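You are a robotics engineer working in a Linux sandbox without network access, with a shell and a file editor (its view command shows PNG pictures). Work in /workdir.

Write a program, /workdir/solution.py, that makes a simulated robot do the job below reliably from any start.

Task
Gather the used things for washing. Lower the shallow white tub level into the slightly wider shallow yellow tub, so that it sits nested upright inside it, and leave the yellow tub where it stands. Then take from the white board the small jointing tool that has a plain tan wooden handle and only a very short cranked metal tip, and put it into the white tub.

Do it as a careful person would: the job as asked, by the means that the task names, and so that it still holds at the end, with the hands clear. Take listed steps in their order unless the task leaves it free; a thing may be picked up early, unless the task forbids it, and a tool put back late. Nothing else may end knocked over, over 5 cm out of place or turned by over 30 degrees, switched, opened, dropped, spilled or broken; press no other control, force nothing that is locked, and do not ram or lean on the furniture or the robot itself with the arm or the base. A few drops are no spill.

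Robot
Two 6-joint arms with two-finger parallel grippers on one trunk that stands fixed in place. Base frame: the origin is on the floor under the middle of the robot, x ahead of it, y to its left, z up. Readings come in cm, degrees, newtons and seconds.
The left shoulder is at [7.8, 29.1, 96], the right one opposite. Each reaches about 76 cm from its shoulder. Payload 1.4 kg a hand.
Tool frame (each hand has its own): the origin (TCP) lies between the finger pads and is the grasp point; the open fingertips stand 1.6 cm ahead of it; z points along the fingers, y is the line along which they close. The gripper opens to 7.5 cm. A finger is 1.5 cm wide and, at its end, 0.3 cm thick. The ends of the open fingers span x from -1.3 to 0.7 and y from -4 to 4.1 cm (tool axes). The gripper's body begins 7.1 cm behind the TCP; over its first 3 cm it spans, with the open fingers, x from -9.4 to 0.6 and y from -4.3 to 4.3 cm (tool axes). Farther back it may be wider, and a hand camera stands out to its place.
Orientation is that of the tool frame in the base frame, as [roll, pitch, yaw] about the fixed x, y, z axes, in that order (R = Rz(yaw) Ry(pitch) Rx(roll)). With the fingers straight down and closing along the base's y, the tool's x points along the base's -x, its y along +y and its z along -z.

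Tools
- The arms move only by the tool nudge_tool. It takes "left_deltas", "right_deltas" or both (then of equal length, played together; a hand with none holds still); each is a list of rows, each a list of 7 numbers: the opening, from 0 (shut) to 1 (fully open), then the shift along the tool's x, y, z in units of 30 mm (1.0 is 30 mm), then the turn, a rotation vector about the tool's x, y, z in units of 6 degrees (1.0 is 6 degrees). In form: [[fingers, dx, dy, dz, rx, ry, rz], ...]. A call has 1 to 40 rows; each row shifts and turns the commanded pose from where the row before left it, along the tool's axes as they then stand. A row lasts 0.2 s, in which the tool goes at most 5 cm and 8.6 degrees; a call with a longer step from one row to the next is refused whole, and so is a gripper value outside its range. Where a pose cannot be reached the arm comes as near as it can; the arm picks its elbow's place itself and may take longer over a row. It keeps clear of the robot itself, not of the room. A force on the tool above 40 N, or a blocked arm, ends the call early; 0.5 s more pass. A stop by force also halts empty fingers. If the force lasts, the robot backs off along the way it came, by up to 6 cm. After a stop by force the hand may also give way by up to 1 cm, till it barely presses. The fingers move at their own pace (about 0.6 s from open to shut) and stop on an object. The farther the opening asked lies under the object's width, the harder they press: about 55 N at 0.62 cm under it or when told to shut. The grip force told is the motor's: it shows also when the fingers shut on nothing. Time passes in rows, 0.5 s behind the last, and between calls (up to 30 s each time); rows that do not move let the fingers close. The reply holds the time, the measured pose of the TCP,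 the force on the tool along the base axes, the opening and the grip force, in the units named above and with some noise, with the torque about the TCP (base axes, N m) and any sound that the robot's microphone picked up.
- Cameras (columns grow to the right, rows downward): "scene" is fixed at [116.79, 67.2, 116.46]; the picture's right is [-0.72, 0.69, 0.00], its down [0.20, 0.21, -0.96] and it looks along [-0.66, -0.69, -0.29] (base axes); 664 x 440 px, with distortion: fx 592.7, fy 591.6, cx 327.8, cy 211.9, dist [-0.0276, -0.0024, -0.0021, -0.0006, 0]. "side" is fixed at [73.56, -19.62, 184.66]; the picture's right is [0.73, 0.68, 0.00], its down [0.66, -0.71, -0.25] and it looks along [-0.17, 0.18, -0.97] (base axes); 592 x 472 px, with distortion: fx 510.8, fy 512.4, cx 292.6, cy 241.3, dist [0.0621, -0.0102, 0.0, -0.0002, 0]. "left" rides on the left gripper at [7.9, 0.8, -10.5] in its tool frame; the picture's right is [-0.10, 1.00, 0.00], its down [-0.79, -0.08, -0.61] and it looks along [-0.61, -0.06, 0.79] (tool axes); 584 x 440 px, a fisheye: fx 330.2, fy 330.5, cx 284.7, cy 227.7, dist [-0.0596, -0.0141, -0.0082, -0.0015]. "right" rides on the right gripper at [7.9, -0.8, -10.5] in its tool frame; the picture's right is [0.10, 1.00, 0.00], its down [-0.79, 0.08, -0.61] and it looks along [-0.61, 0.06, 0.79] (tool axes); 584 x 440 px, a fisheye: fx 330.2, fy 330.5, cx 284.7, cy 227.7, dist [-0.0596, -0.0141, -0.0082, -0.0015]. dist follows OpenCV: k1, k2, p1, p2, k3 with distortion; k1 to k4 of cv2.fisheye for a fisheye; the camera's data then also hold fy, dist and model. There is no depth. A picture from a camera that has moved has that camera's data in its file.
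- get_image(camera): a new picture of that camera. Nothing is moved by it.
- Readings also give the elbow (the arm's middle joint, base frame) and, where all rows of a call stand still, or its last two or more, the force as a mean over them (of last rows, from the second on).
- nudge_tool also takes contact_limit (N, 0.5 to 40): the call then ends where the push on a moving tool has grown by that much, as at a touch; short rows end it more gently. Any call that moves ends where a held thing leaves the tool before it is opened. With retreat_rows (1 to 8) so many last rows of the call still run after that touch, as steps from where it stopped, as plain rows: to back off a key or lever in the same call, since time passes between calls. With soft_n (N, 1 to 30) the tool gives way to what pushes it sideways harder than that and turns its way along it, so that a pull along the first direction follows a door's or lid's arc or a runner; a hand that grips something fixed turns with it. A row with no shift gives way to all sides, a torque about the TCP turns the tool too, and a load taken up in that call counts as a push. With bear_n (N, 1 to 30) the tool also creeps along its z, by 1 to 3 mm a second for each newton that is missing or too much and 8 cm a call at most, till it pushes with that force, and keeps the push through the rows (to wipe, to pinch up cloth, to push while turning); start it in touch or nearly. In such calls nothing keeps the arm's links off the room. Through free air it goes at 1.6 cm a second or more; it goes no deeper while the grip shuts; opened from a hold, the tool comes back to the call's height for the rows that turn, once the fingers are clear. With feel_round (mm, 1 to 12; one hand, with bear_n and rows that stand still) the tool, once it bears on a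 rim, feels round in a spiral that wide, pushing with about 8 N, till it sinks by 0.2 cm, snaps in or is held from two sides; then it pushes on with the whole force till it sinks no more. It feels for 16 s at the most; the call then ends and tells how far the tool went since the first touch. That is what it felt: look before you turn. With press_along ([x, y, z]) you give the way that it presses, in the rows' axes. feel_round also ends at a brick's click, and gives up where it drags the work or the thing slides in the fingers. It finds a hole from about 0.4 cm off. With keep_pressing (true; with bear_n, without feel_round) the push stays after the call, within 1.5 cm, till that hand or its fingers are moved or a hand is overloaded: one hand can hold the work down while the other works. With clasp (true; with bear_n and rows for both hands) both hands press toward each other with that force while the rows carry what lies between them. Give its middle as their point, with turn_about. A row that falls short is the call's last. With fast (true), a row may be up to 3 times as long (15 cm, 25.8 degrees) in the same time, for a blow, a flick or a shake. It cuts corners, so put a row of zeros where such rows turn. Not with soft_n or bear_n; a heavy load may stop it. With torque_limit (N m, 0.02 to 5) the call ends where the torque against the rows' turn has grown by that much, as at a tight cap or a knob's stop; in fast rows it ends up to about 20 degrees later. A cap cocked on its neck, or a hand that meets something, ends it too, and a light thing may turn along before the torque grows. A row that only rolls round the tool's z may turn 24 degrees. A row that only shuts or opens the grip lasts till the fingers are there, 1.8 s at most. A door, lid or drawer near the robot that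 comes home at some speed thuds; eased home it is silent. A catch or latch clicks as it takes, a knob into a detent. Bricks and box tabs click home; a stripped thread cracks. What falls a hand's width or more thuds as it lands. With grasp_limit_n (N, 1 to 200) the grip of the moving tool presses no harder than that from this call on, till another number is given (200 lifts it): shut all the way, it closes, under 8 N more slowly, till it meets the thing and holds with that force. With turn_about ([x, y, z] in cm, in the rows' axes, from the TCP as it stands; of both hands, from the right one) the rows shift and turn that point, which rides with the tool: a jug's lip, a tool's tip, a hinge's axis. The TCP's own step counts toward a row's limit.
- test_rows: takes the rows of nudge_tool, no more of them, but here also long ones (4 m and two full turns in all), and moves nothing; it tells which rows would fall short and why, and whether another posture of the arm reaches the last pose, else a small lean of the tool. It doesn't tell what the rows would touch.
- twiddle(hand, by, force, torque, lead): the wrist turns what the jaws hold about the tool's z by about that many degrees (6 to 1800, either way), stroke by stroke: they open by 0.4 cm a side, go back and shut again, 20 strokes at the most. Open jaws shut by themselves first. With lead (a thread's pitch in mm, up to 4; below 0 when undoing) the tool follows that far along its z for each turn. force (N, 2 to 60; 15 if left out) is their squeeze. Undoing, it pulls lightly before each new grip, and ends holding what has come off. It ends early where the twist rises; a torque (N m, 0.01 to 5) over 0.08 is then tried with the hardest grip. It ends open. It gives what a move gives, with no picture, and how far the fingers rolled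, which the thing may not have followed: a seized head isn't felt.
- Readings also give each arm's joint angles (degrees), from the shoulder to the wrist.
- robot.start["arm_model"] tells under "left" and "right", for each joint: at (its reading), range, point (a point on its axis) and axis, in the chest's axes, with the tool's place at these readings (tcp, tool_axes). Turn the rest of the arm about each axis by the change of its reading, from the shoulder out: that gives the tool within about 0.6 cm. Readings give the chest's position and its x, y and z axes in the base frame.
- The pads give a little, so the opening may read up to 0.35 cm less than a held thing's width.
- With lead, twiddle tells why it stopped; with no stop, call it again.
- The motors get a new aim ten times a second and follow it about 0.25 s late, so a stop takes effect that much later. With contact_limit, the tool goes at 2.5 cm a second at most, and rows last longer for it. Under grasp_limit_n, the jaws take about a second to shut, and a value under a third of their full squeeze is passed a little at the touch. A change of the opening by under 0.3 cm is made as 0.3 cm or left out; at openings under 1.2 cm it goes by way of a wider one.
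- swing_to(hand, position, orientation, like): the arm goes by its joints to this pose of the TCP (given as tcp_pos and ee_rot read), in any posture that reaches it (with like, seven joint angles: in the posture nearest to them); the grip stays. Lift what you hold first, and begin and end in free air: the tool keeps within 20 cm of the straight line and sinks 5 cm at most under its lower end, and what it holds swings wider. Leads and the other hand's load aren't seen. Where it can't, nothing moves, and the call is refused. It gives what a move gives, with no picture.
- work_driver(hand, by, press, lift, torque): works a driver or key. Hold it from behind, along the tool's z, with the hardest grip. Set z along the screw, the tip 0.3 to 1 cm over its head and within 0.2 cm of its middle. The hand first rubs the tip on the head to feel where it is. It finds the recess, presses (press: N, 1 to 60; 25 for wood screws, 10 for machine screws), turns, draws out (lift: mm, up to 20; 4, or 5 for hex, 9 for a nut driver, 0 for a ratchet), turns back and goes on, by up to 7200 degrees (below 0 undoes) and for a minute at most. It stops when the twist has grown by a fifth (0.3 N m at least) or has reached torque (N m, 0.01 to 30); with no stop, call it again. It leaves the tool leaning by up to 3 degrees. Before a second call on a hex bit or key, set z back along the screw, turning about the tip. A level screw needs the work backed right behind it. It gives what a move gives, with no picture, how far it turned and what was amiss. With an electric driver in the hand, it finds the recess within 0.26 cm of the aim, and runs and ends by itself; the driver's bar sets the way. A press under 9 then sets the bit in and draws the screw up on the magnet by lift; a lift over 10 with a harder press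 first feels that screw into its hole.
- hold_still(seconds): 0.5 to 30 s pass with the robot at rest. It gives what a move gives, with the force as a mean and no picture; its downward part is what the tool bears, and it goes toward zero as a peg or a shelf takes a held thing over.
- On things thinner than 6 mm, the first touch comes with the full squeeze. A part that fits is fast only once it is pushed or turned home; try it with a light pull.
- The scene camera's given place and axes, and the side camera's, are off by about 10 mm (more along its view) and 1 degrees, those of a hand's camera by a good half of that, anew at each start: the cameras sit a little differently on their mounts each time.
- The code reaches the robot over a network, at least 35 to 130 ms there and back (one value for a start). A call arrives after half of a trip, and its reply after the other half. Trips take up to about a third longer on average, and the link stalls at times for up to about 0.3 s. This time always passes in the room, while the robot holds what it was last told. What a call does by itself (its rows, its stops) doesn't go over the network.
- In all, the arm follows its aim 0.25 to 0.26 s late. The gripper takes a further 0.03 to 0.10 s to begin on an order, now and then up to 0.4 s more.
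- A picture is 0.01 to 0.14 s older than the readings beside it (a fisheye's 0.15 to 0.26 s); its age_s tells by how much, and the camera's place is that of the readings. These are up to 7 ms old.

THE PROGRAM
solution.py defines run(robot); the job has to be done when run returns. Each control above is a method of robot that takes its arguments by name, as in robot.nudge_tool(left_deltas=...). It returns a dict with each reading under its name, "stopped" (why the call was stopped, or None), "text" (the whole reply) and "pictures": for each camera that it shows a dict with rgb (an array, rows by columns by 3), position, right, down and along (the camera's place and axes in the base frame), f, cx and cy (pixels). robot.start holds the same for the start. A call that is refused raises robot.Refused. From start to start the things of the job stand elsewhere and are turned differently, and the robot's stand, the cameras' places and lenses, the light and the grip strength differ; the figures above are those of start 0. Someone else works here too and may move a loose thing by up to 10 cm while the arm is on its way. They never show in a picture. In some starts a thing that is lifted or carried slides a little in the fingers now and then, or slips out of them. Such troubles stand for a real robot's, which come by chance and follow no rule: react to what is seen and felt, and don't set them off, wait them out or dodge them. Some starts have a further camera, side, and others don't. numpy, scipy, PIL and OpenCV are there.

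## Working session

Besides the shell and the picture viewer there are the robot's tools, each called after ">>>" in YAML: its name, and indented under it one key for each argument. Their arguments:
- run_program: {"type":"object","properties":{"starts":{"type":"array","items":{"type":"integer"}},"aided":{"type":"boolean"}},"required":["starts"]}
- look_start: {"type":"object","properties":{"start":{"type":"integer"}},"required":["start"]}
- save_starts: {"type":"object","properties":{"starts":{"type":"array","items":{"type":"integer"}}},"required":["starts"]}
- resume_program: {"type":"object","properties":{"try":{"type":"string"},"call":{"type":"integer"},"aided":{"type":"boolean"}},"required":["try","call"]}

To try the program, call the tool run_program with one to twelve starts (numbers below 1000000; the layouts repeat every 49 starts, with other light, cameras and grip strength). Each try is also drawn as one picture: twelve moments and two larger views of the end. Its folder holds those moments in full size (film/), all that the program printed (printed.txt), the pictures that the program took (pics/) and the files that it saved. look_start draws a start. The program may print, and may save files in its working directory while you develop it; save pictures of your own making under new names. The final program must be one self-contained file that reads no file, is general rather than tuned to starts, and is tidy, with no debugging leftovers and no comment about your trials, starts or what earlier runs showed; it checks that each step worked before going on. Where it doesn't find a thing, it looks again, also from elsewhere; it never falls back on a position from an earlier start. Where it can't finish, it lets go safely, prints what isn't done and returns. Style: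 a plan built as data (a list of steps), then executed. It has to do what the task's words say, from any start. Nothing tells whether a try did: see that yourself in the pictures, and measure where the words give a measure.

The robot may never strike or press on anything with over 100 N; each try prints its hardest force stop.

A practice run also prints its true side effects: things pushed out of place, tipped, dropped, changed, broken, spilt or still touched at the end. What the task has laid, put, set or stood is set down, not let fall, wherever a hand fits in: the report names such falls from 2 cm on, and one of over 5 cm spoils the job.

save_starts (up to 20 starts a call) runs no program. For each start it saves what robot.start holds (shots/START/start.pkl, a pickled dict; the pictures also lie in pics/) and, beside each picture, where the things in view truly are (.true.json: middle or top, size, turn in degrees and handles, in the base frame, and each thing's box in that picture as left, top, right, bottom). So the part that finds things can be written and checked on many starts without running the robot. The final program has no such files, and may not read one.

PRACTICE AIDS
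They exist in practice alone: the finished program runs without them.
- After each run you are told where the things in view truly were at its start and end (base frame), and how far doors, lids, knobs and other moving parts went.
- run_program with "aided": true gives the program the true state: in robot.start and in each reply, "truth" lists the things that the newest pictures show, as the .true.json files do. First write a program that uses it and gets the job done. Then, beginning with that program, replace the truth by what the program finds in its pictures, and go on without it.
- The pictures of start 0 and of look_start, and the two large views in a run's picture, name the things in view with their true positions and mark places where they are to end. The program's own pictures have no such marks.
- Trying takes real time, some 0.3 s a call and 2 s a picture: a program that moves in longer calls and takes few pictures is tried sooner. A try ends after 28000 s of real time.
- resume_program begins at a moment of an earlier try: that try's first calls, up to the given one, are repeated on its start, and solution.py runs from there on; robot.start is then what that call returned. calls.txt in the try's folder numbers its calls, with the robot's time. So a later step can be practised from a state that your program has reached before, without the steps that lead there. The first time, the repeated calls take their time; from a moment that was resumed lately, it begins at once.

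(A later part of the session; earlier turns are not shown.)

```bash
cd /workdir; cat shots/8/pics/*.true.json; echo; cat > tab.py <<'E'
import json,pickle,numpy as np
for s in range(60):
    d=pickle.load(open(f'shots/{s}/start.pkl','rb'))
    T={}
    for c in d['pictures']:
        for t in json.load(open(f'shots/{s}/pics/000_{c}.true.json'))['things']:
            if 'size' in t or t['name'] not in T: T[t['name']]=t
    print(s,'|'.join(f"{n[:3]} {t.get('centre')} {t.get('yaw')}" + (f" {t.get('size')}" if n[:3]=='sho' else '') for n,t in T.items()))
for s in range(0,60,3):
    d=pickle.load(open(f'shots/{s}/start.pkl','rb'))
    print(s,d['chest position'],d['left_tcp_pos'],d['right_tcp_pos'],[(c,d['pictures'][c]['position'].round(0).tolist(),d['pictures'][c]['rgb'].shape[:2],round(d['pictures'][c]['f'])) for c in ('scene','side') if c in d['pictures']])
E
python3 tab.py
```

```text
{"time_s": 0.0, "things": [{"name": "adhesive tub", "centre": [81.7, 30.9, 79.4], "size": [13.4, 13.1, 6.4], "yaw": -158.0, "tilt": 0, "foot_top_z": [76.2, 82.6], "box": [310, 329, 357, 340]}, {"name": "mortar tub", "centre": [60.5, 22.0, 79.7], "size": [14.6, 14.2, 7.0], "yaw": -123.0, "tilt": 0, "foot_top_z": [76.2, 83.1], "box": [229, 248, 333, 338]}, {"name": "short jointer", "centre": [59.5, -28.8, 79.2], "size": [15.6, 8.1, 2.6], "yaw": 22.0, "tilt": 2, "foot_top_z": [77.6, 80.7], "box": [15, 255, 54, 314]}, {"name": "pointing jointer", "centre": [64.3, -39.1, 79.2], "size": [24.3, 7.8, 2.6], "yaw": -14.0, "tilt": 1, "foot_top_z": [77.8, 80.6], "box": [6, 263, 31, 328]}, {"name": "flat jointer", "centre": [76.3, -25.9, 79.3], "size": [30.7, 10.6, 2.6], "yaw": -39.0, "tilt": 2, "foot_top_z": [77.8, 80.9], "box": [56, 320, 89, 362]}, {"name": "tongue trowel", "centre": [76.4, -36.3,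 79.9], "size": [30.0, 10.9, 12.9], "yaw": 14.0, "tilt": 66, "foot_top_z": [71.0, 88.7], "box": [19, 288, 77, 372]}, {"name": "tan rag", "centre": [67.2, -5.4, 76.5], "corners": [[62.8, -13.5, 76.7], [75.3, -0.7, 76.9], [65.6, 0.5, 76.3], [61.1, -3.8, 76.3]], "top_z": 77.5, "own_corners": [[75.3, -0.7, 76.9], [61.1, -3.8, 76.3], [62.8, -13.5, 76.7], [65.6, 0.5, 76.3]], "lies_open": 0.62}, {"name": "finishing trowel", "centre": [68.6, -55.6, 80.3], "size": [29.8, 14.2, 5.0], "yaw": -166.0, "tilt": 146, "foot_top_z": [74.3, 86.4], "box": [-33, 260, 46, 372]}]}{"time_s": 0.0, "things": [{"name": "adhesive tub", "centre": [81.7, 30.9, 79.4], "size": [13.4, 13.1, 6.4], "yaw": -158.0, "tilt": 0, "foot_top_z": [76.2, 82.6], "box": [497, 334, 559, 398]}, {"name": "mortar tub", "centre": [60.5, 22.0, 79.7], "size": [14.6, 14.2, 7.0], "yaw": -123.0, "tilt": 0, "foot_top_z": [76.2, 83.1], "box": [528, 268, 599, 360]}, {"name": "short jointer", "centre": [59.5, -28.8, 79.2], "size": [15.6, 8.1, 2.6], "yaw": 22.0, "tilt": 2, "foot_top_z": [77.6, 80.7], "box": [252, 256, 314, 353]}, {"name": "pointing jointer", "centre": [64.3, -39.1, 79.2], "size": [24.3, 7.8, 2.6], "yaw": -14.0, "tilt": 1, "foot_top_z": [77.8, 80.6], "box": [182, 266, 240, 343]}, {"name": "flat jointer", "centre": [76.3, -25.9, 79.3], "size": [30.7, 10.6, 2.6], "yaw": -39.0, "tilt": 2, "foot_top_z": [77.8, 80.9], "box": [287, 354, 371, 383]}, {"name": "tongue trowel", "centre": [76.4, -36.3, 79.9], "size": [30.0, 10.9, 12.9], "yaw": 14.0, "tilt": 66, "foot_top_z": [71.0, 88.7], "box": [205, 315, 241, 352]}, {"name": "tan rag", "centre": [67.2, -5.4, 76.5], "corners": [[62.8, -13.5, 76.7], [75.3, -0.7, 76.9], [65.6, 0.5, 76.3], [61.1, -3.8, 76.3]], "top_z": 77.5, "own_corners": [[75.3, -0.7, 76.9], [61.1, -3.8, 76.3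], [62.8, -13.5, 76.7], [65.6, 0.5, 76.3]], "lies_open": 0.62}, {"name": "finishing trowel", "centre": [68.6, -55.6, 80.3], "size": [29.8, 14.2, 5.0], "yaw": -166.0, "tilt": 146, "foot_top_z": [74.3, 86.4], "box": [-22, 240, 111, 412]}]}{"time_s": 0.0, "things": [{"name": "adhesive tub", "centre": [81.7, 30.9, 79.4], "size": [13.4, 13.1, 6.4], "yaw": -158.0, "tilt": 0, "foot_top_z": [76.2, 82.6], "box": [130, 257, 192, 300]}, {"name": "mortar tub", "centre": [60.5, 22.0, 79.7], "size": [14.6, 14.2, 7.0], "yaw": -123.0, "tilt": 0, "foot_top_z": [76.2, 83.1], "box": [206, 268, 280, 321]}, {"name": "short jointer", "centre": [59.5, -28.8, 79.2], "size": [15.6, 8.1, 2.6], "yaw": 22.0, "tilt": 2, "foot_top_z": [77.6, 80.7], "box": [431, 257, 451, 271]}, {"name": "pointing jointer", "centre": [64.3, -39.1, 79.2], "size": [24.3, 7.8, 2.6], "yaw": -14.0, "tilt": 1, "foot_top_z": [77.8, 80.6], "box": [426, 241, 461, 266]}, {"name": "flat jointer", "centre": [76.3, -25.9, 79.3], "size": [30.7, 10.6, 2.6], "yaw": -39.0, "tilt": 2, "foot_top_z": [77.8, 80.9], "box": [353, 253, 361, 266]}, {"name": "tongue trowel", "centre": [76.4, -36.3, 79.9], "size": [30.0, 10.9, 12.9], "yaw": 14.0, "tilt": 66, "foot_top_z": [71.0, 88.7], "box": [419, 228, 439, 259]}, {"name": "tan rag", "centre": [67.2, -5.4, 76.5], "corners": [[62.8, -13.5, 76.7], [75.3, -0.7, 76.9], [65.6, 0.5, 76.3], [61.1, -3.8, 76.3]], "top_z": 77.5, "own_corners": [[75.3, -0.7, 76.9], [61.1, -3.8, 76.3], [62.8, -13.5, 76.7], [65.6, 0.5, 76.3]], "lies_open": 0.62, "box": [296, 271, 358, 287]}, {"name": "finishing trowel", "centre": [68.6, -55.6, 80.3], "size": [29.8, 14.2, 5.0], "yaw": -166.0, "tilt": 146, "foot_top_z": [74.3, 86.4], "box": [419, 208, 526, 255]}]}{"time_s": 0.0, "things": [{"name": "adhesive tub", "centre":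 [81.7, 30.9, 79.4], "size": [13.4, 13.1, 6.4], "yaw": -158.0, "tilt": 0, "foot_top_z": [76.2, 82.6], "box": [225, 356, 277, 412]}, {"name": "mortar tub", "centre": [60.5, 22.0, 79.7], "size": [14.6, 14.2, 7.0], "yaw": -123.0, "tilt": 0, "foot_top_z": [76.2, 83.1], "box": [274, 281, 329, 337]}, {"name": "short jointer", "centre": [59.5, -28.8, 79.2], "size": [15.6, 8.1, 2.6], "yaw": 22.0, "tilt": 2, "foot_top_z": [77.6, 80.7], "box": [186, 147, 237, 178]}, {"name": "pointing jointer", "centre": [64.3, -39.1, 79.2], "size": [24.3, 7.8, 2.6], "yaw": -14.0, "tilt": 1, "foot_top_z": [77.8, 80.6], "box": [139, 134, 222, 149]}, {"name": "flat jointer", "centre": [76.3, -25.9, 79.3], "size": [30.7, 10.6, 2.6], "yaw": -39.0, "tilt": 2, "foot_top_z": [77.8, 80.9], "box": [118, 179, 217, 222]}, {"name": "tongue trowel", "centre": [76.4, -36.3, 79.9], "size": [30.0, 10.9, 12.9], "yaw": 14.0, "tilt": 66, "foot_top_z": [71.0, 88.7], "box": [93, 143, 202, 192]}, {"name": "tan rag", "centre": [67.2, -5.4, 76.5], "corners": [[62.8, -13.5, 76.7], [75.3, -0.7, 76.9], [65.6, 0.5, 76.3], [61.1, -3.8, 76.3]], "top_z": 77.5, "own_corners": [[75.3, -0.7, 76.9], [61.1, -3.8, 76.3], [62.8, -13.5, 76.7], [65.6, 0.5, 76.3]], "lies_open": 0.62, "box": [215, 212, 251, 270]}, {"name": "finishing trowel", "centre": [68.6, -55.6, 80.3], "size": [29.8, 14.2, 5.0], "yaw": -166.0, "tilt": 146, "foot_top_z": [74.3, 86.4], "box": [81, 50, 191, 157]}]}
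0 adh [79.0, 19.3, 79.4] 179.0|mor [63.0, 4.7, 79.7] -143.0|sho [63.0, -32.3, 79.2] 22.0 [15.6, 8.1, 2.6]
1 adh [53.5, 12.5, 79.4] 28.0|mor [48.5, -9.0, 79.7] 122.0|sho [63.0, -32.3, 79.2] 22.0 [15.6, 8.1, 2.6]
2 adh [65.0, 15.2, 79.4] 124.0|mor [41.7, -0.1, 79.7] -47.0|sho [66.5, -28.8, 79.2] 22.0 [15.6, 8.1, 2.6]
3 adh [64.4, 28.8, 79.4] 168.0|mor [55.8, 5.9, 79.7] 127.0|sho [55.9, -32.3, 79.2] 22.0 [15.6, 8.1, 2.6]
4 adh [62.2, 16.4, 79.4] 58.0|mor [44.3, -7.6, 79.7] 36.0|sho [63.0, -32.3, 79.2] 22.0 [15.6, 8.1, 2.6]
5 adh [73.1, 24.8, 79.4] 53.0|mor [57.4, 9.3, 79.7] -15.0|sho [66.5, -28.8, 79.2] 22.0 [15.6, 8.1, 2.6]
6 adh [69.4, 14.8, 79.4] -96.0|mor [40.0, -3.4, 79.7] -42.0|sho [59.5, -35.8, 79.2] 22.0 [15.6, 8.1, 2.6]
7 adh [71.9, 23.4, 79.4] -24.0|mor [60.3, 8.3, 79.7] 148.0|sho [59.5, -28.8, 79.2] 22.0 [15.6, 8.1, 2.6]
8 adh [81.7, 30.9, 79.4] -158.0|mor [60.5, 22.0, 79.7] -123.0|sho [59.5, -28.8, 79.2] 22.0 [15.6, 8.1, 2.6]|poi [64.3, -39.1, 79.2] -14.0|fla [76.3, -25.9, 79.3] -39.0|ton [76.4, -36.3, 79.9] 14.0|tan [67.2, -5.4, 76.5] None|fin [68.6, -55.6, 80.3] -166.0
9 adh [62.4, 21.1, 79.4] 34.0|mor [44.8, 4.0, 79.7] 153.0|sho [63.0, -25.2, 79.2] 22.0 [15.6, 8.1, 2.6]
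10 adh [63.4, 26.2, 79.4] 69.0|mor [47.6, 5.7, 79.7] -89.0|sho [59.5, -28.8, 79.2] 22.0 [15.6, 8.1, 2.6]
11 adh [75.7, 34.3, 79.4] 42.0|mor [63.8, 9.7, 79.7] -146.0|sho [63.0, -32.3, 79.2] 22.0 [15.6, 8.1, 2.6]
12 adh [63.4, 11.9, 79.4] -65.0|mor [49.6, -4.8, 79.7] 139.0|sho [63.0, -32.3, 79.2] 22.0 [15.6, 8.1, 2.6]
13 adh [65.5, 21.0, 79.4] -58.0|mor [43.9, -8.5, 79.7] -152.0|sho [55.9, -25.2, 79.2] 22.0 [15.6, 8.1, 2.6]
14 adh [66.1, 7.6, 79.4] 168.0|mor [49.4, -3.5, 79.7] 26.0|sho [59.5, -35.8, 79.2] 22.0 [15.6, 8.1, 2.6]
15 adh [78.2, 29.3, 79.4] 156.0|mor [61.3, 9.6, 79.7] -27.0|sho [66.5, -28.8, 79.2] 22.0 [15.6, 8.1, 2.6]
16 adh [65.6, 25.6, 79.4] 123.0|mor [55.2, 3.0, 79.7] 41.0|sho [55.9, -32.3, 79.2] 22.0 [15.6, 8.1, 2.6]|tan [63.6, -8.9, 76.5] None
17 adh [69.7, 16.0, 79.4] -57.0|mor [45.1, -7.2, 79.7] 40.0|sho [55.9, -32.3, 79.2] 22.0 [15.6, 8.1, 2.6]|tan [63.6, -8.9, 76.5] None
18 adh [80.5, 23.1, 79.4] 163.0|mor [51.3, 11.8, 79.7] 96.0|sho [63.0, -25.2, 79.2] 22.0 [15.6, 8.1, 2.6]
19 adh [62.9, 15.8, 79.4] 107.0|mor [44.9, 5.9, 79.7] -127.0|sho [55.9, -32.3, 79.2] 22.0 [15.6, 8.1, 2.6]
20 adh [61.4, 14.4, 79.4] -41.0|mor [45.4, -3.4, 79.7] 138.0|sho [63.0, -25.2, 79.2] 22.0 [15.6, 8.1, 2.6]
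21 adh [79.4, 29.3, 79.4] -117.0|mor [61.2, 7.3, 79.7] -39.0|sho [63.0, -32.3, 79.2] 22.0 [15.6, 8.1, 2.6]
22 adh [65.9, 21.5, 79.4] 132.0|mor [49.3, -8.8, 79.7] 67.0|sho [63.0, -32.3, 79.2] 22.0 [15.6, 8.1, 2.6]
23 adh [48.6, 24.2, 79.4] 132.0|mor [39.5, -18.9, 79.7] 166.0|sho [77.4, -23.3, 79.2] 67.0 [15.6, 8.1, 2.6]
24 adh [70.1, 29.9, 79.4] -152.0|mor [55.5, 4.7, 79.7] -143.0|sho [63.0, -32.3, 79.2] 22.0 [15.6, 8.1, 2.6]|poi [67.8, -42.6, 79.2] -14.0|fla [79.8, -29.4, 79.3] -39.0|tan [70.7, -9.0, 76.5] None|ton [80.0, -39.9, 79.9] 14.0|fin [72.1, -59.2, 80.3] -166.0
25 adh [58.1, 21.3, 79.4] -73.0|mor [43.4, 7.5, 79.7] 103.0|sho [55.9, -32.3, 79.2] 22.0 [15.6, 8.1, 2.6]
26 adh [45.6, 28.6, 79.4] -89.0|mor [46.6, -10.6, 79.7] -88.0|sho [72.4, -38.3, 79.2] 67.0 [15.6, 8.1, 2.6]|tan [61.3, -16.4, 76.5] None|saf [48.5, -8.2, 63.4] None
27 adh [74.2, 24.3, 79.4] 163.0|mor [44.0, 2.1, 79.7] -21.0|sho [59.5, -35.8, 79.2] 22.0 [15.6, 8.1, 2.6]
28 adh [70.6, 9.1, 79.4] -35.0|mor [40.3, 2.8, 79.7] -122.0|sho [55.9, -32.3, 79.2] 22.0 [15.6, 8.1, 2.6]|tan [63.6, -8.9, 76.5] None
29 adh [68.7, 32.1, 79.4] -76.0|mor [44.3, 7.1, 79.7] 83.0|sho [59.5, -28.8, 79.2] 22.0 [15.6, 8.1, 2.6]
30 adh [58.5, 26.8, 79.4] 135.0|mor [45.7, -1.4, 79.7] -71.0|sho [59.5, -28.8, 79.2] 22.0 [15.6, 8.1, 2.6]
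31 adh [70.7, 23.5, 79.4] -74.0|mor [56.1, 10.3, 79.7] -62.0|sho [55.9, -32.3, 79.2] 22.0 [15.6, 8.1, 2.6]
32 adh [53.3, 26.2, 79.4] 130.0|mor [38.8, -6.3, 79.7] -114.0|sho [77.4, -33.3, 79.2] 67.0 [15.6, 8.1, 2.6]|tan [66.3, -11.4, 76.5] None
33 adh [67.5, 22.6, 79.4] 55.0|mor [52.0, 4.0, 79.7] -32.0|sho [59.5, -28.8, 79.2] 22.0 [15.6, 8.1, 2.6]
34 adh [55.1, 26.5, 79.4] -63.0|mor [37.9, 1.8, 79.7] 104.0|sho [55.9, -25.2, 79.2] 22.0 [15.6, 8.1, 2.6]
35 adh [81.5, 28.1, 79.4] -117.0|mor [51.8, 8.2, 79.7] 122.0|sho [55.9, -32.3, 79.2] 22.0 [15.6, 8.1, 2.6]
36 adh [67.5, 18.5, 79.4] -106.0|mor [55.4, 3.1, 79.7] -150.0|sho [59.5, -28.8, 79.2] 22.0 [15.6, 8.1, 2.6]
37 adh [82.2, 34.2, 79.4] -62.0|mor [62.1, 9.1, 79.7] 140.0|sho [63.0, -32.3, 79.2] 22.0 [15.6, 8.1, 2.6]|poi [67.8, -42.6, 79.2] -14.0|fla [79.8, -29.4, 79.3] -39.0|tan [70.7, -9.0, 76.5] None|ton [80.0, -39.9, 79.9] 14.0|fin [72.1, -59.2, 80.3] -166.0
38 adh [63.6, 22.3, 79.4] 68.0|mor [48.3, 4.2, 79.7] -72.0|sho [59.5, -28.8, 79.2] 22.0 [15.6, 8.1, 2.6]
39 adh [72.1, 35.4, 79.4] -151.0|mor [56.1, 8.3, 79.7] 24.0|sho [55.9, -32.3, 79.2] 22.0 [15.6, 8.1, 2.6]|poi [60.7, -42.6, 79.2] -14.0|fla [72.8, -29.4, 79.3] -39.0|tan [63.6, -9.0, 76.5] None|ton [72.9, -39.9, 79.9] 14.0|fin [65.1, -59.2, 80.3] -166.0|not [82.8, -31.2, 78.5] 62.0|buc [82.6, -19.5, 81.6] 116.0
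40 adh [68.4, 32.4, 79.4] 148.0|mor [54.0, 11.0, 79.7] -13.0|sho [59.5, -28.8, 79.2] 22.0 [15.6, 8.1, 2.6]|poi [64.3, -39.1, 79.2] -14.0|fla [76.3, -25.9, 79.3] -39.0|ton [76.4, -36.3, 79.9] 14.0|tan [67.2, -5.4, 76.5] None|fin [68.6, -55.6, 80.3] -166.0
41 adh [71.0, 33.8, 79.4] -67.0|mor [52.8, 25.2, 79.7] -118.0|sho [59.5, -21.7, 79.2] 22.0 [15.6, 8.1, 2.6]|poi [64.3, -32.0, 79.2] -14.0|fin [68.6, -48.6, 80.3] -166.0|ton [76.4, -29.3, 79.9] 14.0|fla [76.3, -18.8, 79.3] -39.0|tan [67.2, 1.6, 76.5] None
42 adh [61.5, 20.9, 79.4] 178.0|mor [45.4, 7.6, 79.7] 143.0|sho [63.0, -25.2, 79.2] 22.0 [15.6, 8.1, 2.6]
43 adh [70.4, 23.3, 79.4] 46.0|mor [48.3, 9.0, 79.7] -134.0|sho [59.5, -28.8, 79.2] 22.0 [15.6, 8.1, 2.6]
44 adh [59.5, 11.3, 79.4] -115.0|mor [37.3, -1.6, 79.7] -77.0|sho [55.9, -32.3, 79.2] 22.0 [15.6, 8.1, 2.6]|tan [63.6, -8.9, 76.5] None
45 adh [79.1, 35.9, 79.4] -175.0|mor [44.0, 7.5, 79.7] -112.0|sho [55.9, -32.3, 79.2] 22.0 [15.6, 8.1, 2.6]|poi [60.7, -42.6, 79.2] -14.0|fla [72.8, -29.4, 79.3] -39.0|tan [63.6, -9.0, 76.5] None|ton [72.9, -39.9, 79.9] 14.0|fin [65.1, -59.2, 80.3] -166.0|not [82.8, -31.2, 78.5] 62.0|buc [82.6, -19.5, 81.6] 116.0
46 adh [43.6, 18.2, 79.4] 63.0|mor [34.7, -17.4, 79.7] 163.0|sho [72.4, -28.3, 79.2] 67.0 [15.6, 8.1, 2.6]|fix [48.5, 49.2, 63.4] None|tan [61.3, -6.4, 76.5] None
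47 adh [73.5, 32.6, 79.4] -104.0|mor [53.2, 4.0, 79.7] 144.0|sho [63.0, -32.3, 79.2] 22.0 [15.6, 8.1, 2.6]
48 adh [65.8, 18.7, 79.4] -144.0|mor [53.5, -2.1, 79.7] -131.0|sho [66.5, -28.8, 79.2] 22.0 [15.6, 8.1, 2.6]
49 adh [79.0, 19.3, 79.4] 179.0|mor [63.0, 4.7, 79.7] -143.0|sho [63.0, -32.3, 79.2] 22.0 [15.6, 8.1, 2.6]
50 adh [53.5, 12.5, 79.4] 28.0|mor [48.5, -9.0, 79.7] 122.0|sho [63.0, -32.3, 79.2] 22.0 [15.6, 8.1, 2.6]
51 adh [65.0, 15.2, 79.4] 124.0|mor [41.7, -0.1, 79.7] -47.0|sho [66.5, -28.8, 79.2] 22.0 [15.6, 8.1, 2.6]
52 adh [64.4, 28.8, 79.4] 168.0|mor [55.8, 5.9, 79.7] 127.0|sho [55.9, -32.3, 79.2] 22.0 [15.6, 8.1, 2.6]
53 adh [62.2, 16.4, 79.4] 58.0|mor [44.3, -7.6, 79.7] 36.0|sho [63.0, -32.3, 79.2] 22.0 [15.6, 8.1, 2.6]
54 adh [73.1, 24.7, 79.4] 53.0|mor [57.4, 9.3, 79.7] -15.0|sho [66.5, -28.8, 79.2] 22.0 [15.6, 8.1, 2.6]
55 adh [69.4, 14.8, 79.4] -96.0|mor [40.0, -3.4, 79.7] -42.0|sho [59.5, -35.8, 79.2] 22.0 [15.6, 8.1, 2.6]
56 adh [71.9, 23.4, 79.4] -24.0|mor [60.3, 8.3, 79.7] 148.0|sho [59.5, -28.8, 79.2] 22.0 [15.6, 8.1, 2.6]
57 adh [81.7, 30.9, 79.4] -158.0|mor [60.5, 22.0, 79.7] -123.0|sho [59.5, -28.8, 79.2] 22.0 [15.6, 8.1, 2.6]
58 adh [62.4, 21.1, 79.4] 34.0|mor [44.8, 4.0, 79.7] 153.0|sho [63.0, -25.2, 79.2] 22.0 [15.6, 8.1, 2.6]
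59 adh [63.4, 26.2, 79.4] 69.0|mor [47.6, 5.7, 79.7] -89.0|sho [59.5, -28.8, 79.2] 22.0 [15.6, 8.1, 2.6]
0 [0.01, -0.01, 96.01] [28.88, 16.65, 102.29] [26.13, -7.54, 102.32] [('scene', [117.0, 67.0, 116.0], (440, 664), 593), ('side', [74.0, -20.0, 185.0], (472, 592), 511)]
3 [-0.0, 0.02, 96.0] [23.97, 48.78, 102.17] [25.62, -9.26, 102.3] [('scene', [138.0, -17.0, 116.0], (440, 664), 536), ('side', [48.0, -2.0, 196.0], (472, 592), 385)]
6 [-0.0, -0.0, 95.99] [26.81, 45.5, 102.12] [29.61, -16.13, 102.57] [('scene', [84.0, -115.0, 145.0], (440, 664), 596), ('side', [60.0, -5.0, 194.0], (472, 592), 600)]
9 [-0.0, 0.0, 96.01] [28.15, 18.22, 102.29] [25.75, -8.6, 102.3] [('scene', [97.0, -69.0, 120.0], (440, 664), 527), ('side', [60.0, 19.0, 216.0], (472, 592), 630)]
12 [0.02, -0.0, 96.01] [27.03, 45.24, 101.91] [24.84, -11.45, 102.24] [('scene', [21.0, -82.0, 133.0], (440, 664), 544), ('side', [15.0, -12.0, 186.0], (472, 592), 487)]
15 [0.0, -0.01, 96.01] [23.71, 48.94, 102.17] [26.25, -7.64, 102.3] [('scene', [89.0, -78.0, 121.0], (440, 664), 500), ('side', [84.0, -3.0, 192.0], (472, 592), 591)]
18 [-0.0, -0.02, 96.01] [27.22, 19.08, 102.24] [26.3, -6.81, 102.3] [('scene', [146.0, 85.0, 136.0], (440, 664), 596), ('side', [48.0, 4.0, 186.0], (472, 592), 464)]
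21 [0.02, -0.01, 96.0] [23.86, 48.53, 102.33] [26.31, -7.05, 102.28] [('scene', [144.0, -13.0, 133.0], (440, 664), 546), ('side', [26.0, -8.0, 194.0], (472, 592), 472)]
24 [0.0, 0.01, 95.99] [31.74, 23.55, 102.21] [39.87, -29.83, 88.47] [('scene', [113.0, 69.0, 121.0], (440, 664), 567), ('side', [50.0, 31.0, 183.0], (472, 592), 450)]
27 [-0.01, 0.02, 96.01] [25.22, 47.56, 102.25] [25.05, -11.06, 102.31] [('scene', [119.0, 71.0, 132.0], (440, 664), 596), ('side', [54.0, 46.0, 191.0], (472, 592), 496)]
30 [-0.01, 0.0, 95.99] [24.3, 48.41, 101.27] [25.65, -9.53, 102.27] [('scene', [60.0, 92.0, 134.0], (440, 664), 596), ('side', [50.0, -2.0, 191.0], (472, 592), 445)]
33 [-0.01, 0.0, 96.0] [28.56, 17.18, 102.26] [26.03, -8.52, 102.35] [('scene', [135.0, 24.0, 116.0], (440, 664), 596), ('side', [45.0, -9.0, 183.0], (472, 592), 462)]
36 [0.01, -0.02, 95.99] [29.63, 14.79, 102.4] [24.83, -11.28, 102.28] [('scene', [8.0, -69.0, 121.0], (440, 664), 570), ('side', [51.0, -8.0, 182.0], (472, 592), 493)]
39 [0.0, -0.0, 95.98] [22.81, 49.73, 102.17] [39.87, -29.96, 88.48] [('scene', [170.0, -26.0, 142.0], (440, 664), 596), ('side', [34.0, 25.0, 198.0], (472, 592), 551)]
42 [0.01, 0.01, 96.0] [24.36, 48.49, 102.13] [26.4, -6.93, 102.26] [('scene', [169.0, 5.0, 136.0], (440, 664), 596), ('side', [69.0, 13.0, 189.0], (472, 592), 609)]
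45 [0.02, -0.0, 96.02] [22.85, 49.66, 102.15] [39.66, -30.07, 88.47] [('scene', [135.0, 69.0, 112.0], (440, 664), 596), ('side', [89.0, 24.0, 192.0], (472, 592), 467)]
48 [-0.0, -0.01, 96.0] [25.56, 46.7, 102.02] [25.26, -10.4, 102.27] [('scene', [104.0, 116.0, 143.0], (440, 664), 596), ('side', [19.0, 10.0, 188.0], (472, 592), 536)]
51 [0.01, -0.01, 95.99] [29.23, 16.37, 102.24] [29.51, -15.36, 102.28] [('scene', [133.0, 27.0, 112.0], (440, 664), 596), ('side', [80.0, 20.0, 175.0], (472, 592), 522)]
54 [-0.01, 0.01, 95.99] [24.3, 48.6, 102.09] [26.69, -5.96, 102.18] [('scene', [92.0, 97.0, 116.0], (440, 664), 596), ('side', [42.0, 2.0, 195.0], (472, 592), 498)]
57 [-0.01, -0.01, 95.99] [30.17, 25.4, 102.29] [26.47, -6.25, 102.26] [('scene', [130.0, 52.0, 135.0], (440, 664), 546), ('side', [56.0, -31.0, 183.0], (472, 592), 414)]
```

```bash
cd /workdir; mkdir -p my; cat > mont.py <<'E'
import sys,cv2,numpy as np
def mont(files,out,cols=3,scale=1.0,labels=None):
    ims=[]
    for i,f in enumerate(files):
        im=cv2.imread(f) if isinstance(f,str) else f.copy()
        if scale!=1: im=cv2.resize(im,None,fx=scale,fy=scale,interpolation=cv2.INTER_AREA if scale<1 else cv2.INTER_CUBIC)
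        lab=labels[i] if labels else (f if isinstance(f,str) else str(i))
        cv2.putText(im,lab,(4,14),0,0.45,(0,255,0),1)
        ims.append(im)
    h=max(i.shape[0] for i in ims);w=max(i.shape[1] for i in ims)
    rows=(len(ims)+cols-1)//cols
    M=np.zeros((rows*h,cols*w,3),np.uint8)
    for k,i in enumerate(ims):
        M[k//cols*h:k//cols*h+i.shape[0],k%cols*w:k%cols*w+i.shape[1]]=i
    cv2.imwrite(out,M)
if __name__=='__main__':
    mont(sys.argv[4:],sys.argv[1],int(sys.argv[2]),float(sys.argv[3]))
E
python3 mont.py my/a.png 3 0.9 shots/{1,2,3,6,8,23,26,32,46}/pics/000_side.png
python3 mont.py my/b.png 3 0.85 shots/{1,2,3,6,8,23,26,32,46}/pics/000_scene.png
```

```text
(no output)
```

View /workdir/my/a.png

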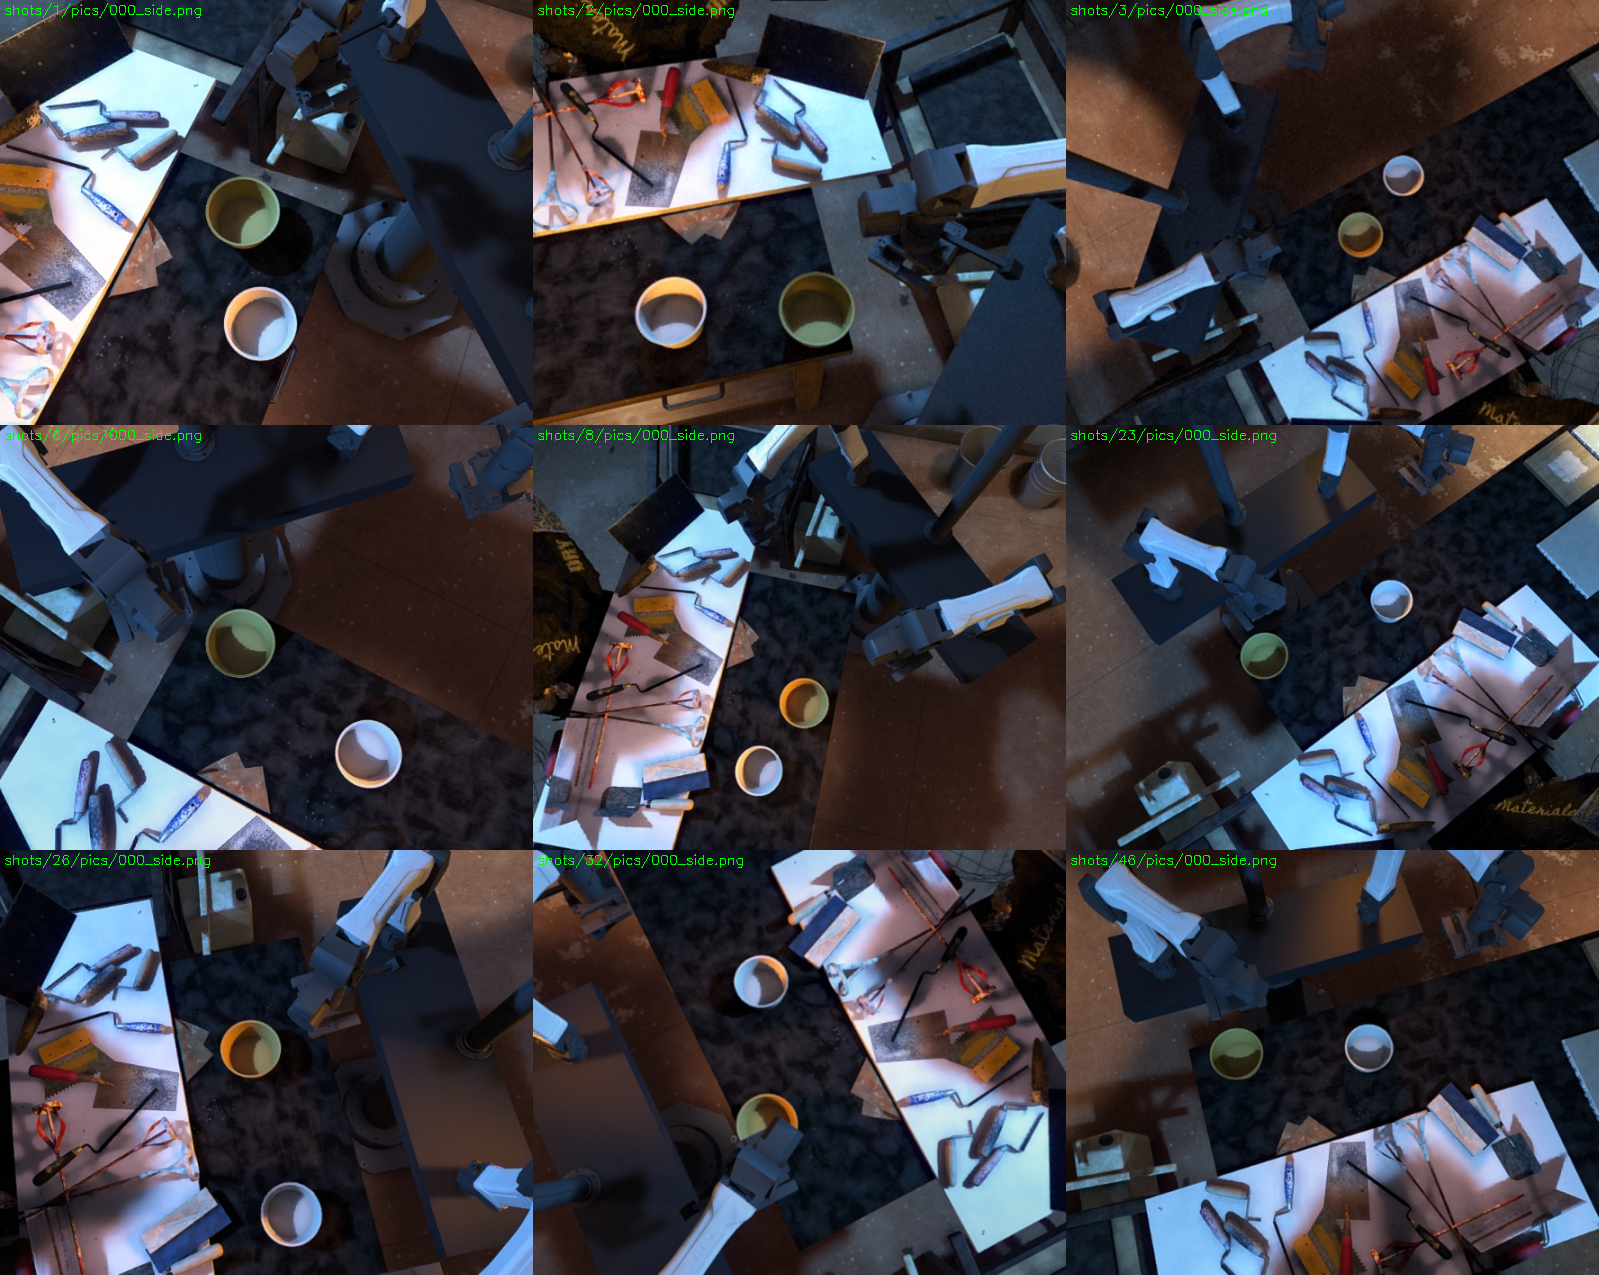

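View /workdir/my/b.png

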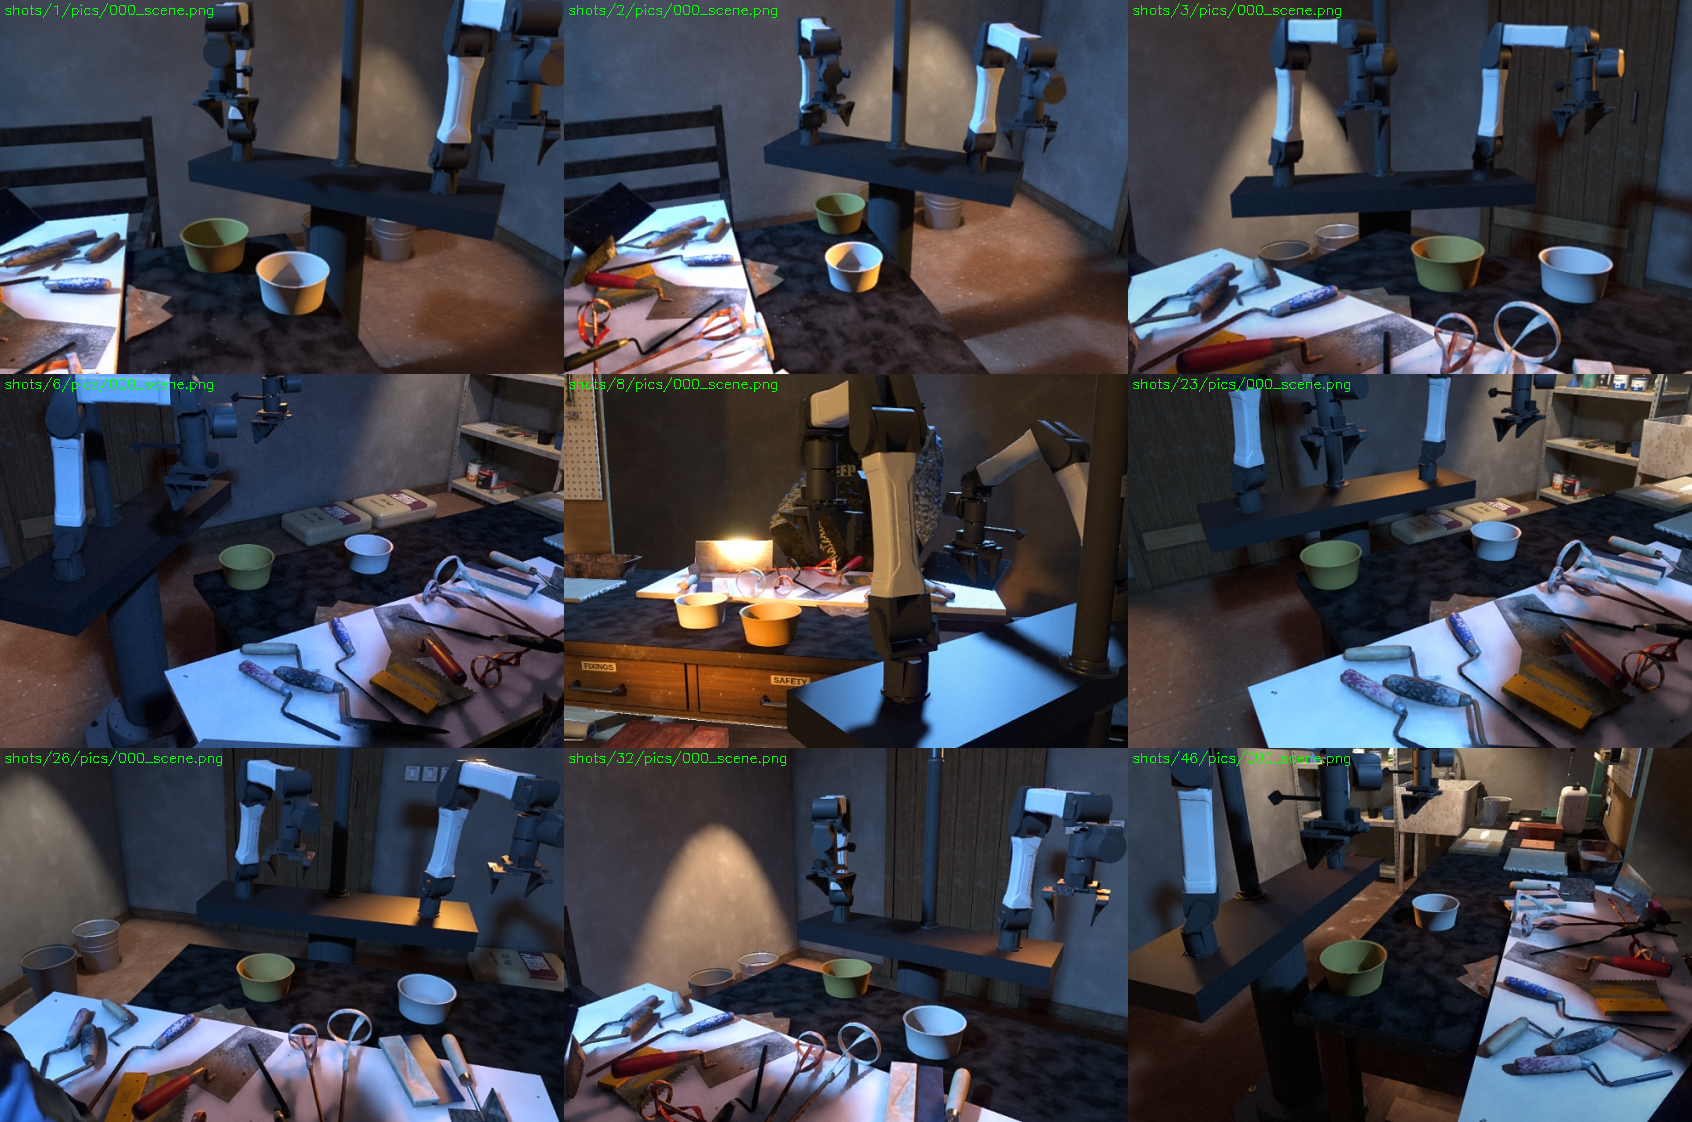

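```bash
cd /workdir; cat > z.py <<'E'
import json,cv2,numpy as np
from mont import mont
ims=[];L=[]
for s,c in [(6,'side'),(1,'side'),(9,'side'),(15,'side'),(42,'side'),(23,'scene'),(46,'scene'),(6,'scene'),(9,'scene'),(15,'scene'),(12,'scene'),(3,'scene')]:
    im=cv2.imread(f'shots/{s}/pics/000_{c}.png')
    t=[t for t in json.load(open(f'shots/{s}/pics/000_{c}.true.json'))['things'] if t['name']=='short jointer']
    if not t: continue
    b=t[0]['box'];cx=(b[0]+b[2])//2;cy=(b[1]+b[3])//2
    im=cv2.copyMakeBorder(im,100,100,100,100,0)
    ims.append(cv2.resize(im[cy+100-65:cy+100+65,cx+100-65:cx+100+65],None,fx=3,fy=3,interpolation=cv2.INTER_CUBIC));L.append(f'{s} {c}')
mont(ims,'my/a.png',4,1,L)
E
python3 z.py
```

```text
(no output)
```

View /workdir/my/a.png

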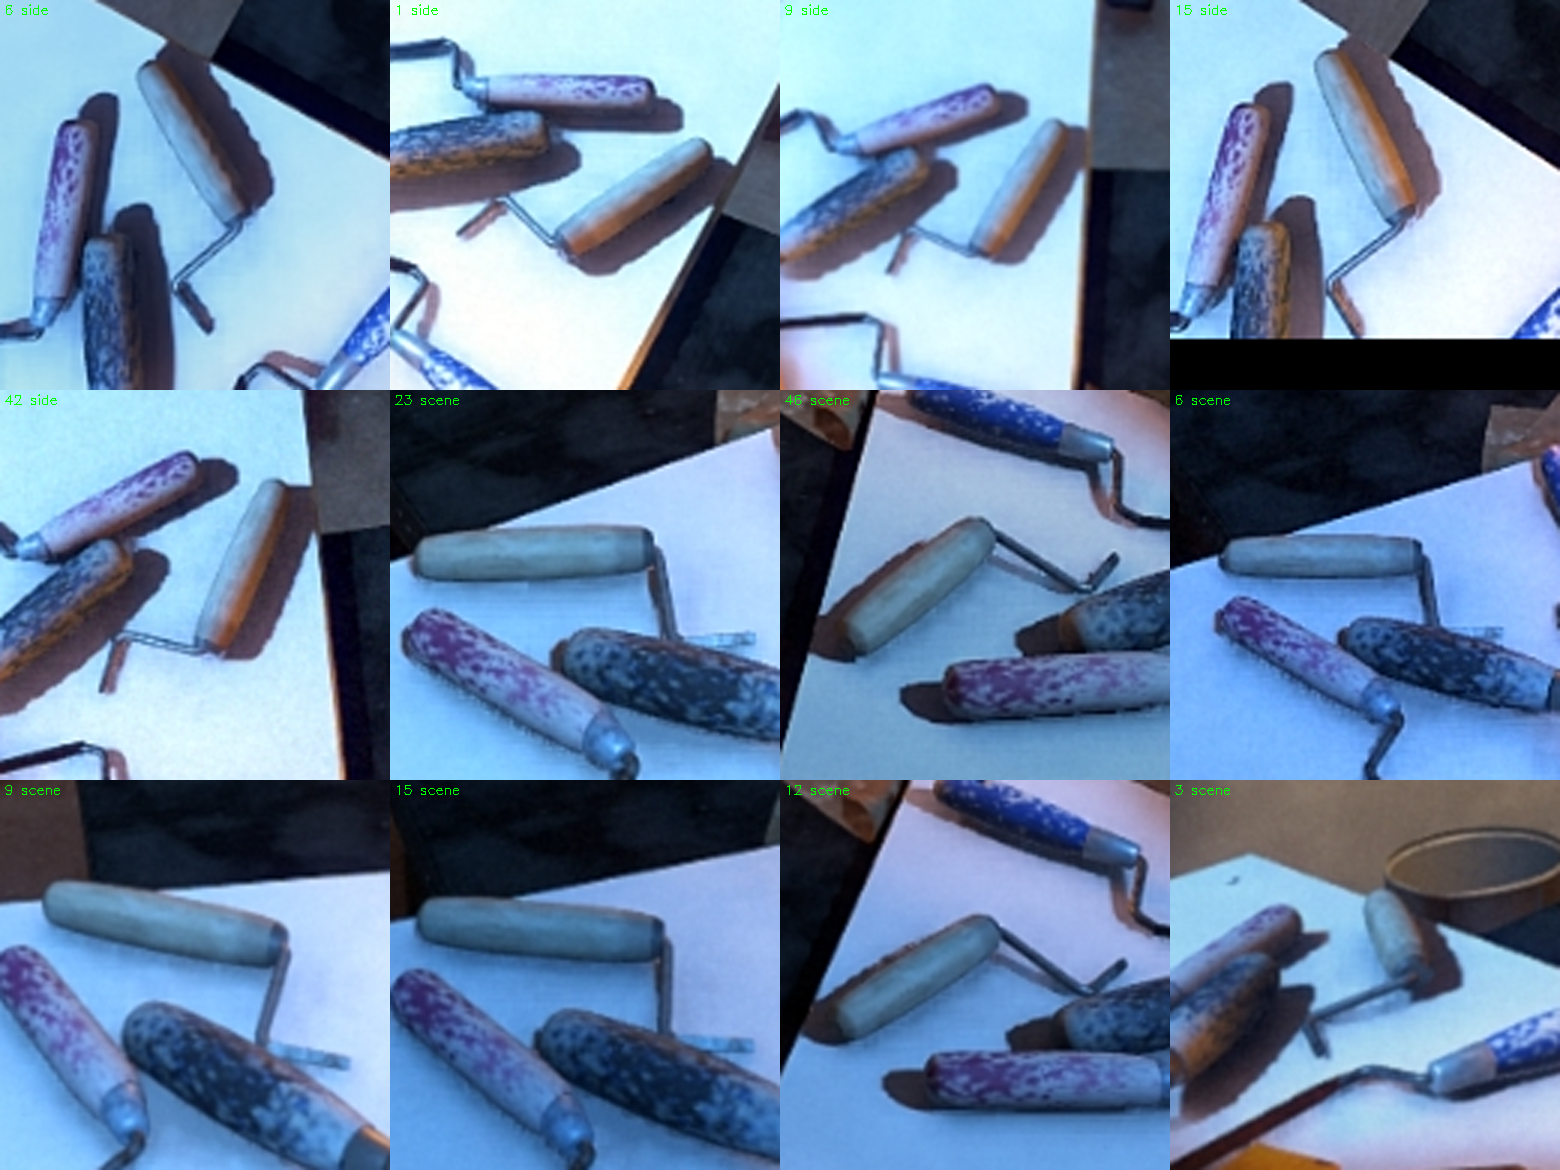

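```bash
cd /workdir; cat > tab2.py <<'E'
import json,pickle,numpy as np
def truth(s):
    T={}
    import glob
    for f in glob.glob(f'shots/{s}/pics/*.true.json'):
        for t in json.load(open(f))['things']:
            if 'size' in t or t['name'] not in T: T[t['name']]=t
    return T
if __name__=='__main__':
  L=np.array([6,30]);R=np.array([6,-30])
  for s in range(49):
    T=truth(s)
    w=np.array(T['adhesive tub']['centre'][:2]);y=np.array(T['mortar tub']['centre'][:2]);j=np.array(T['short jointer']['centre'][:2]);a=np.radians(T['short jointer']['yaw'])
    u=np.array([np.cos(a),np.sin(a)]);v=np.array([-u[1],u[0]])
    h=j-2.2*u+2.75*v
    n=np.linalg.norm
    b=h-R
    print(s,f"white L {n(w-L):.0f} R {n(w-R):.0f} | yellow L {n(y-L):.0f} R {n(y-R):.0f} | gap {n(w-y):.0f} | handle R {n(h-R):.0f} rel yaw {np.degrees(a-np.arctan2(b[1],b[0])):.0f}")
E
python3 tab2.py
```

```text
0 white L 74 R 88 | yellow L 62 R 67 | gap 22 | handle R 54 rel yaw 23
1 white L 51 R 64 | yellow L 58 R 47 | gap 22 | handle R 54 rel yaw 23
2 white L 61 R 74 | yellow L 47 R 47 | gap 28 | handle R 58 rel yaw 19
3 white L 58 R 83 | yellow L 55 R 61 | gap 24 | handle R 47 rel yaw 23
4 white L 58 R 73 | yellow L 54 R 44 | gap 30 | handle R 54 rel yaw 23
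5 white L 67 R 87 | yellow L 55 R 65 | gap 22 | handle R 58 rel yaw 19
6 white L 65 R 78 | yellow L 48 R 43 | gap 35 | handle R 51 rel yaw 27
7 white L 66 R 85 | yellow L 58 R 66 | gap 19 | handle R 51 rel yaw 19
8 white L 76 R 97 | yellow L 55 R 75 | gap 23 | handle R 51 rel yaw 19
9 white L 57 R 76 | yellow L 47 R 52 | gap 25 | handle R 54 rel yaw 15
10 white L 58 R 80 | yellow L 48 R 55 | gap 26 | handle R 51 rel yaw 19
11 white L 70 R 95 | yellow L 61 R 70 | gap 27 | handle R 54 rel yaw 23
12 white L 60 R 71 | yellow L 56 R 50 | gap 22 | handle R 54 rel yaw 23
13 white L 60 R 78 | yellow L 54 R 44 | gap 37 | handle R 47 rel yaw 14
14 white L 64 R 71 | yellow L 55 R 51 | gap 20 | handle R 51 rel yaw 27
15 white L 72 R 93 | yellow L 59 R 68 | gap 26 | handle R 58 rel yaw 19
16 white L 60 R 82 | yellow L 56 R 59 | gap 25 | handle R 47 rel yaw 23
17 white L 65 R 79 | yellow L 54 R 45 | gap 34 | handle R 47 rel yaw 23
18 white L 75 R 91 | yellow L 49 R 62 | gap 31 | handle R 54 rel yaw 15
19 white L 59 R 73 | yellow L 46 R 53 | gap 21 | handle R 47 rel yaw 23
20 white L 58 R 71 | yellow L 52 R 48 | gap 24 | handle R 54 rel yaw 15
21 white L 73 R 94 | yellow L 60 R 67 | gap 29 | handle R 54 rel yaw 23
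22 white L 61 R 79 | yellow L 58 R 48 | gap 35 | handle R 54 rel yaw 23
23 white L 43 R 69 | yellow L 59 R 35 | gap 44 | handle R 68 rel yaw 62
24 white L 64 R 88 | yellow L 56 R 60 | gap 29 | handle R 54 rel yaw 23
25 white L 53 R 73 | yellow L 44 R 53 | gap 20 | handle R 47 rel yaw 23
26 white L 40 R 71 | yellow L 57 R 45 | gap 39 | handle R 64 rel yaw 75
27 white L 68 R 87 | yellow L 47 R 50 | gap 37 | handle R 51 rel yaw 27
28 white L 68 R 76 | yellow L 44 R 47 | gap 31 | handle R 47 rel yaw 23
29 white L 63 R 88 | yellow L 45 R 53 | gap 35 | handle R 51 rel yaw 19
30 white L 53 R 77 | yellow L 51 R 49 | gap 31 | handle R 51 rel yaw 19
31 white L 65 R 84 | yellow L 54 R 64 | gap 20 | handle R 47 rel yaw 23
32 white L 47 R 73 | yellow L 49 R 40 | gap 36 | handle R 68 rel yaw 71
33 white L 62 R 81 | yellow L 53 R 57 | gap 24 | handle R 51 rel yaw 19
34 white L 49 R 75 | yellow L 43 R 45 | gap 30 | handle R 47 rel yaw 14
35 white L 76 R 95 | yellow L 51 R 60 | gap 36 | handle R 47 rel yaw 23
36 white L 63 R 78 | yellow L 56 R 59 | gap 20 | handle R 51 rel yaw 19
37 white L 76 R 100 | yellow L 60 R 68 | gap 32 | handle R 54 rel yaw 23
38 white L 58 R 78 | yellow L 50 R 54 | gap 24 | handle R 51 rel yaw 19
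39 white L 66 R 93 | yellow L 55 R 63 | gap 31 | handle R 47 rel yaw 23
40 white L 62 R 88 | yellow L 52 R 63 | gap 26 | handle R 51 rel yaw 19
41 white L 65 R 91 | yellow L 47 R 72 | gap 20 | handle R 51 rel yaw 11
42 white L 56 R 75 | yellow L 45 R 54 | gap 21 | handle R 54 rel yaw 15
43 white L 65 R 84 | yellow L 47 R 58 | gap 26 | handle R 51 rel yaw 19
44 white L 57 R 68 | yellow L 44 R 42 | gap 26 | handle R 47 rel yaw 23
45 white L 73 R 98 | yellow L 44 R 53 | gap 45 | handle R 47 rel yaw 23
46 white L 39 R 61 | yellow L 55 R 31 | gap 37 | handle R 63 rel yaw 66
47 white L 68 R 92 | yellow L 54 R 58 | gap 35 | handle R 54 rel yaw 23
48 white L 61 R 77 | yellow L 57 R 55 | gap 24 | handle R 58 rel yaw 19
```

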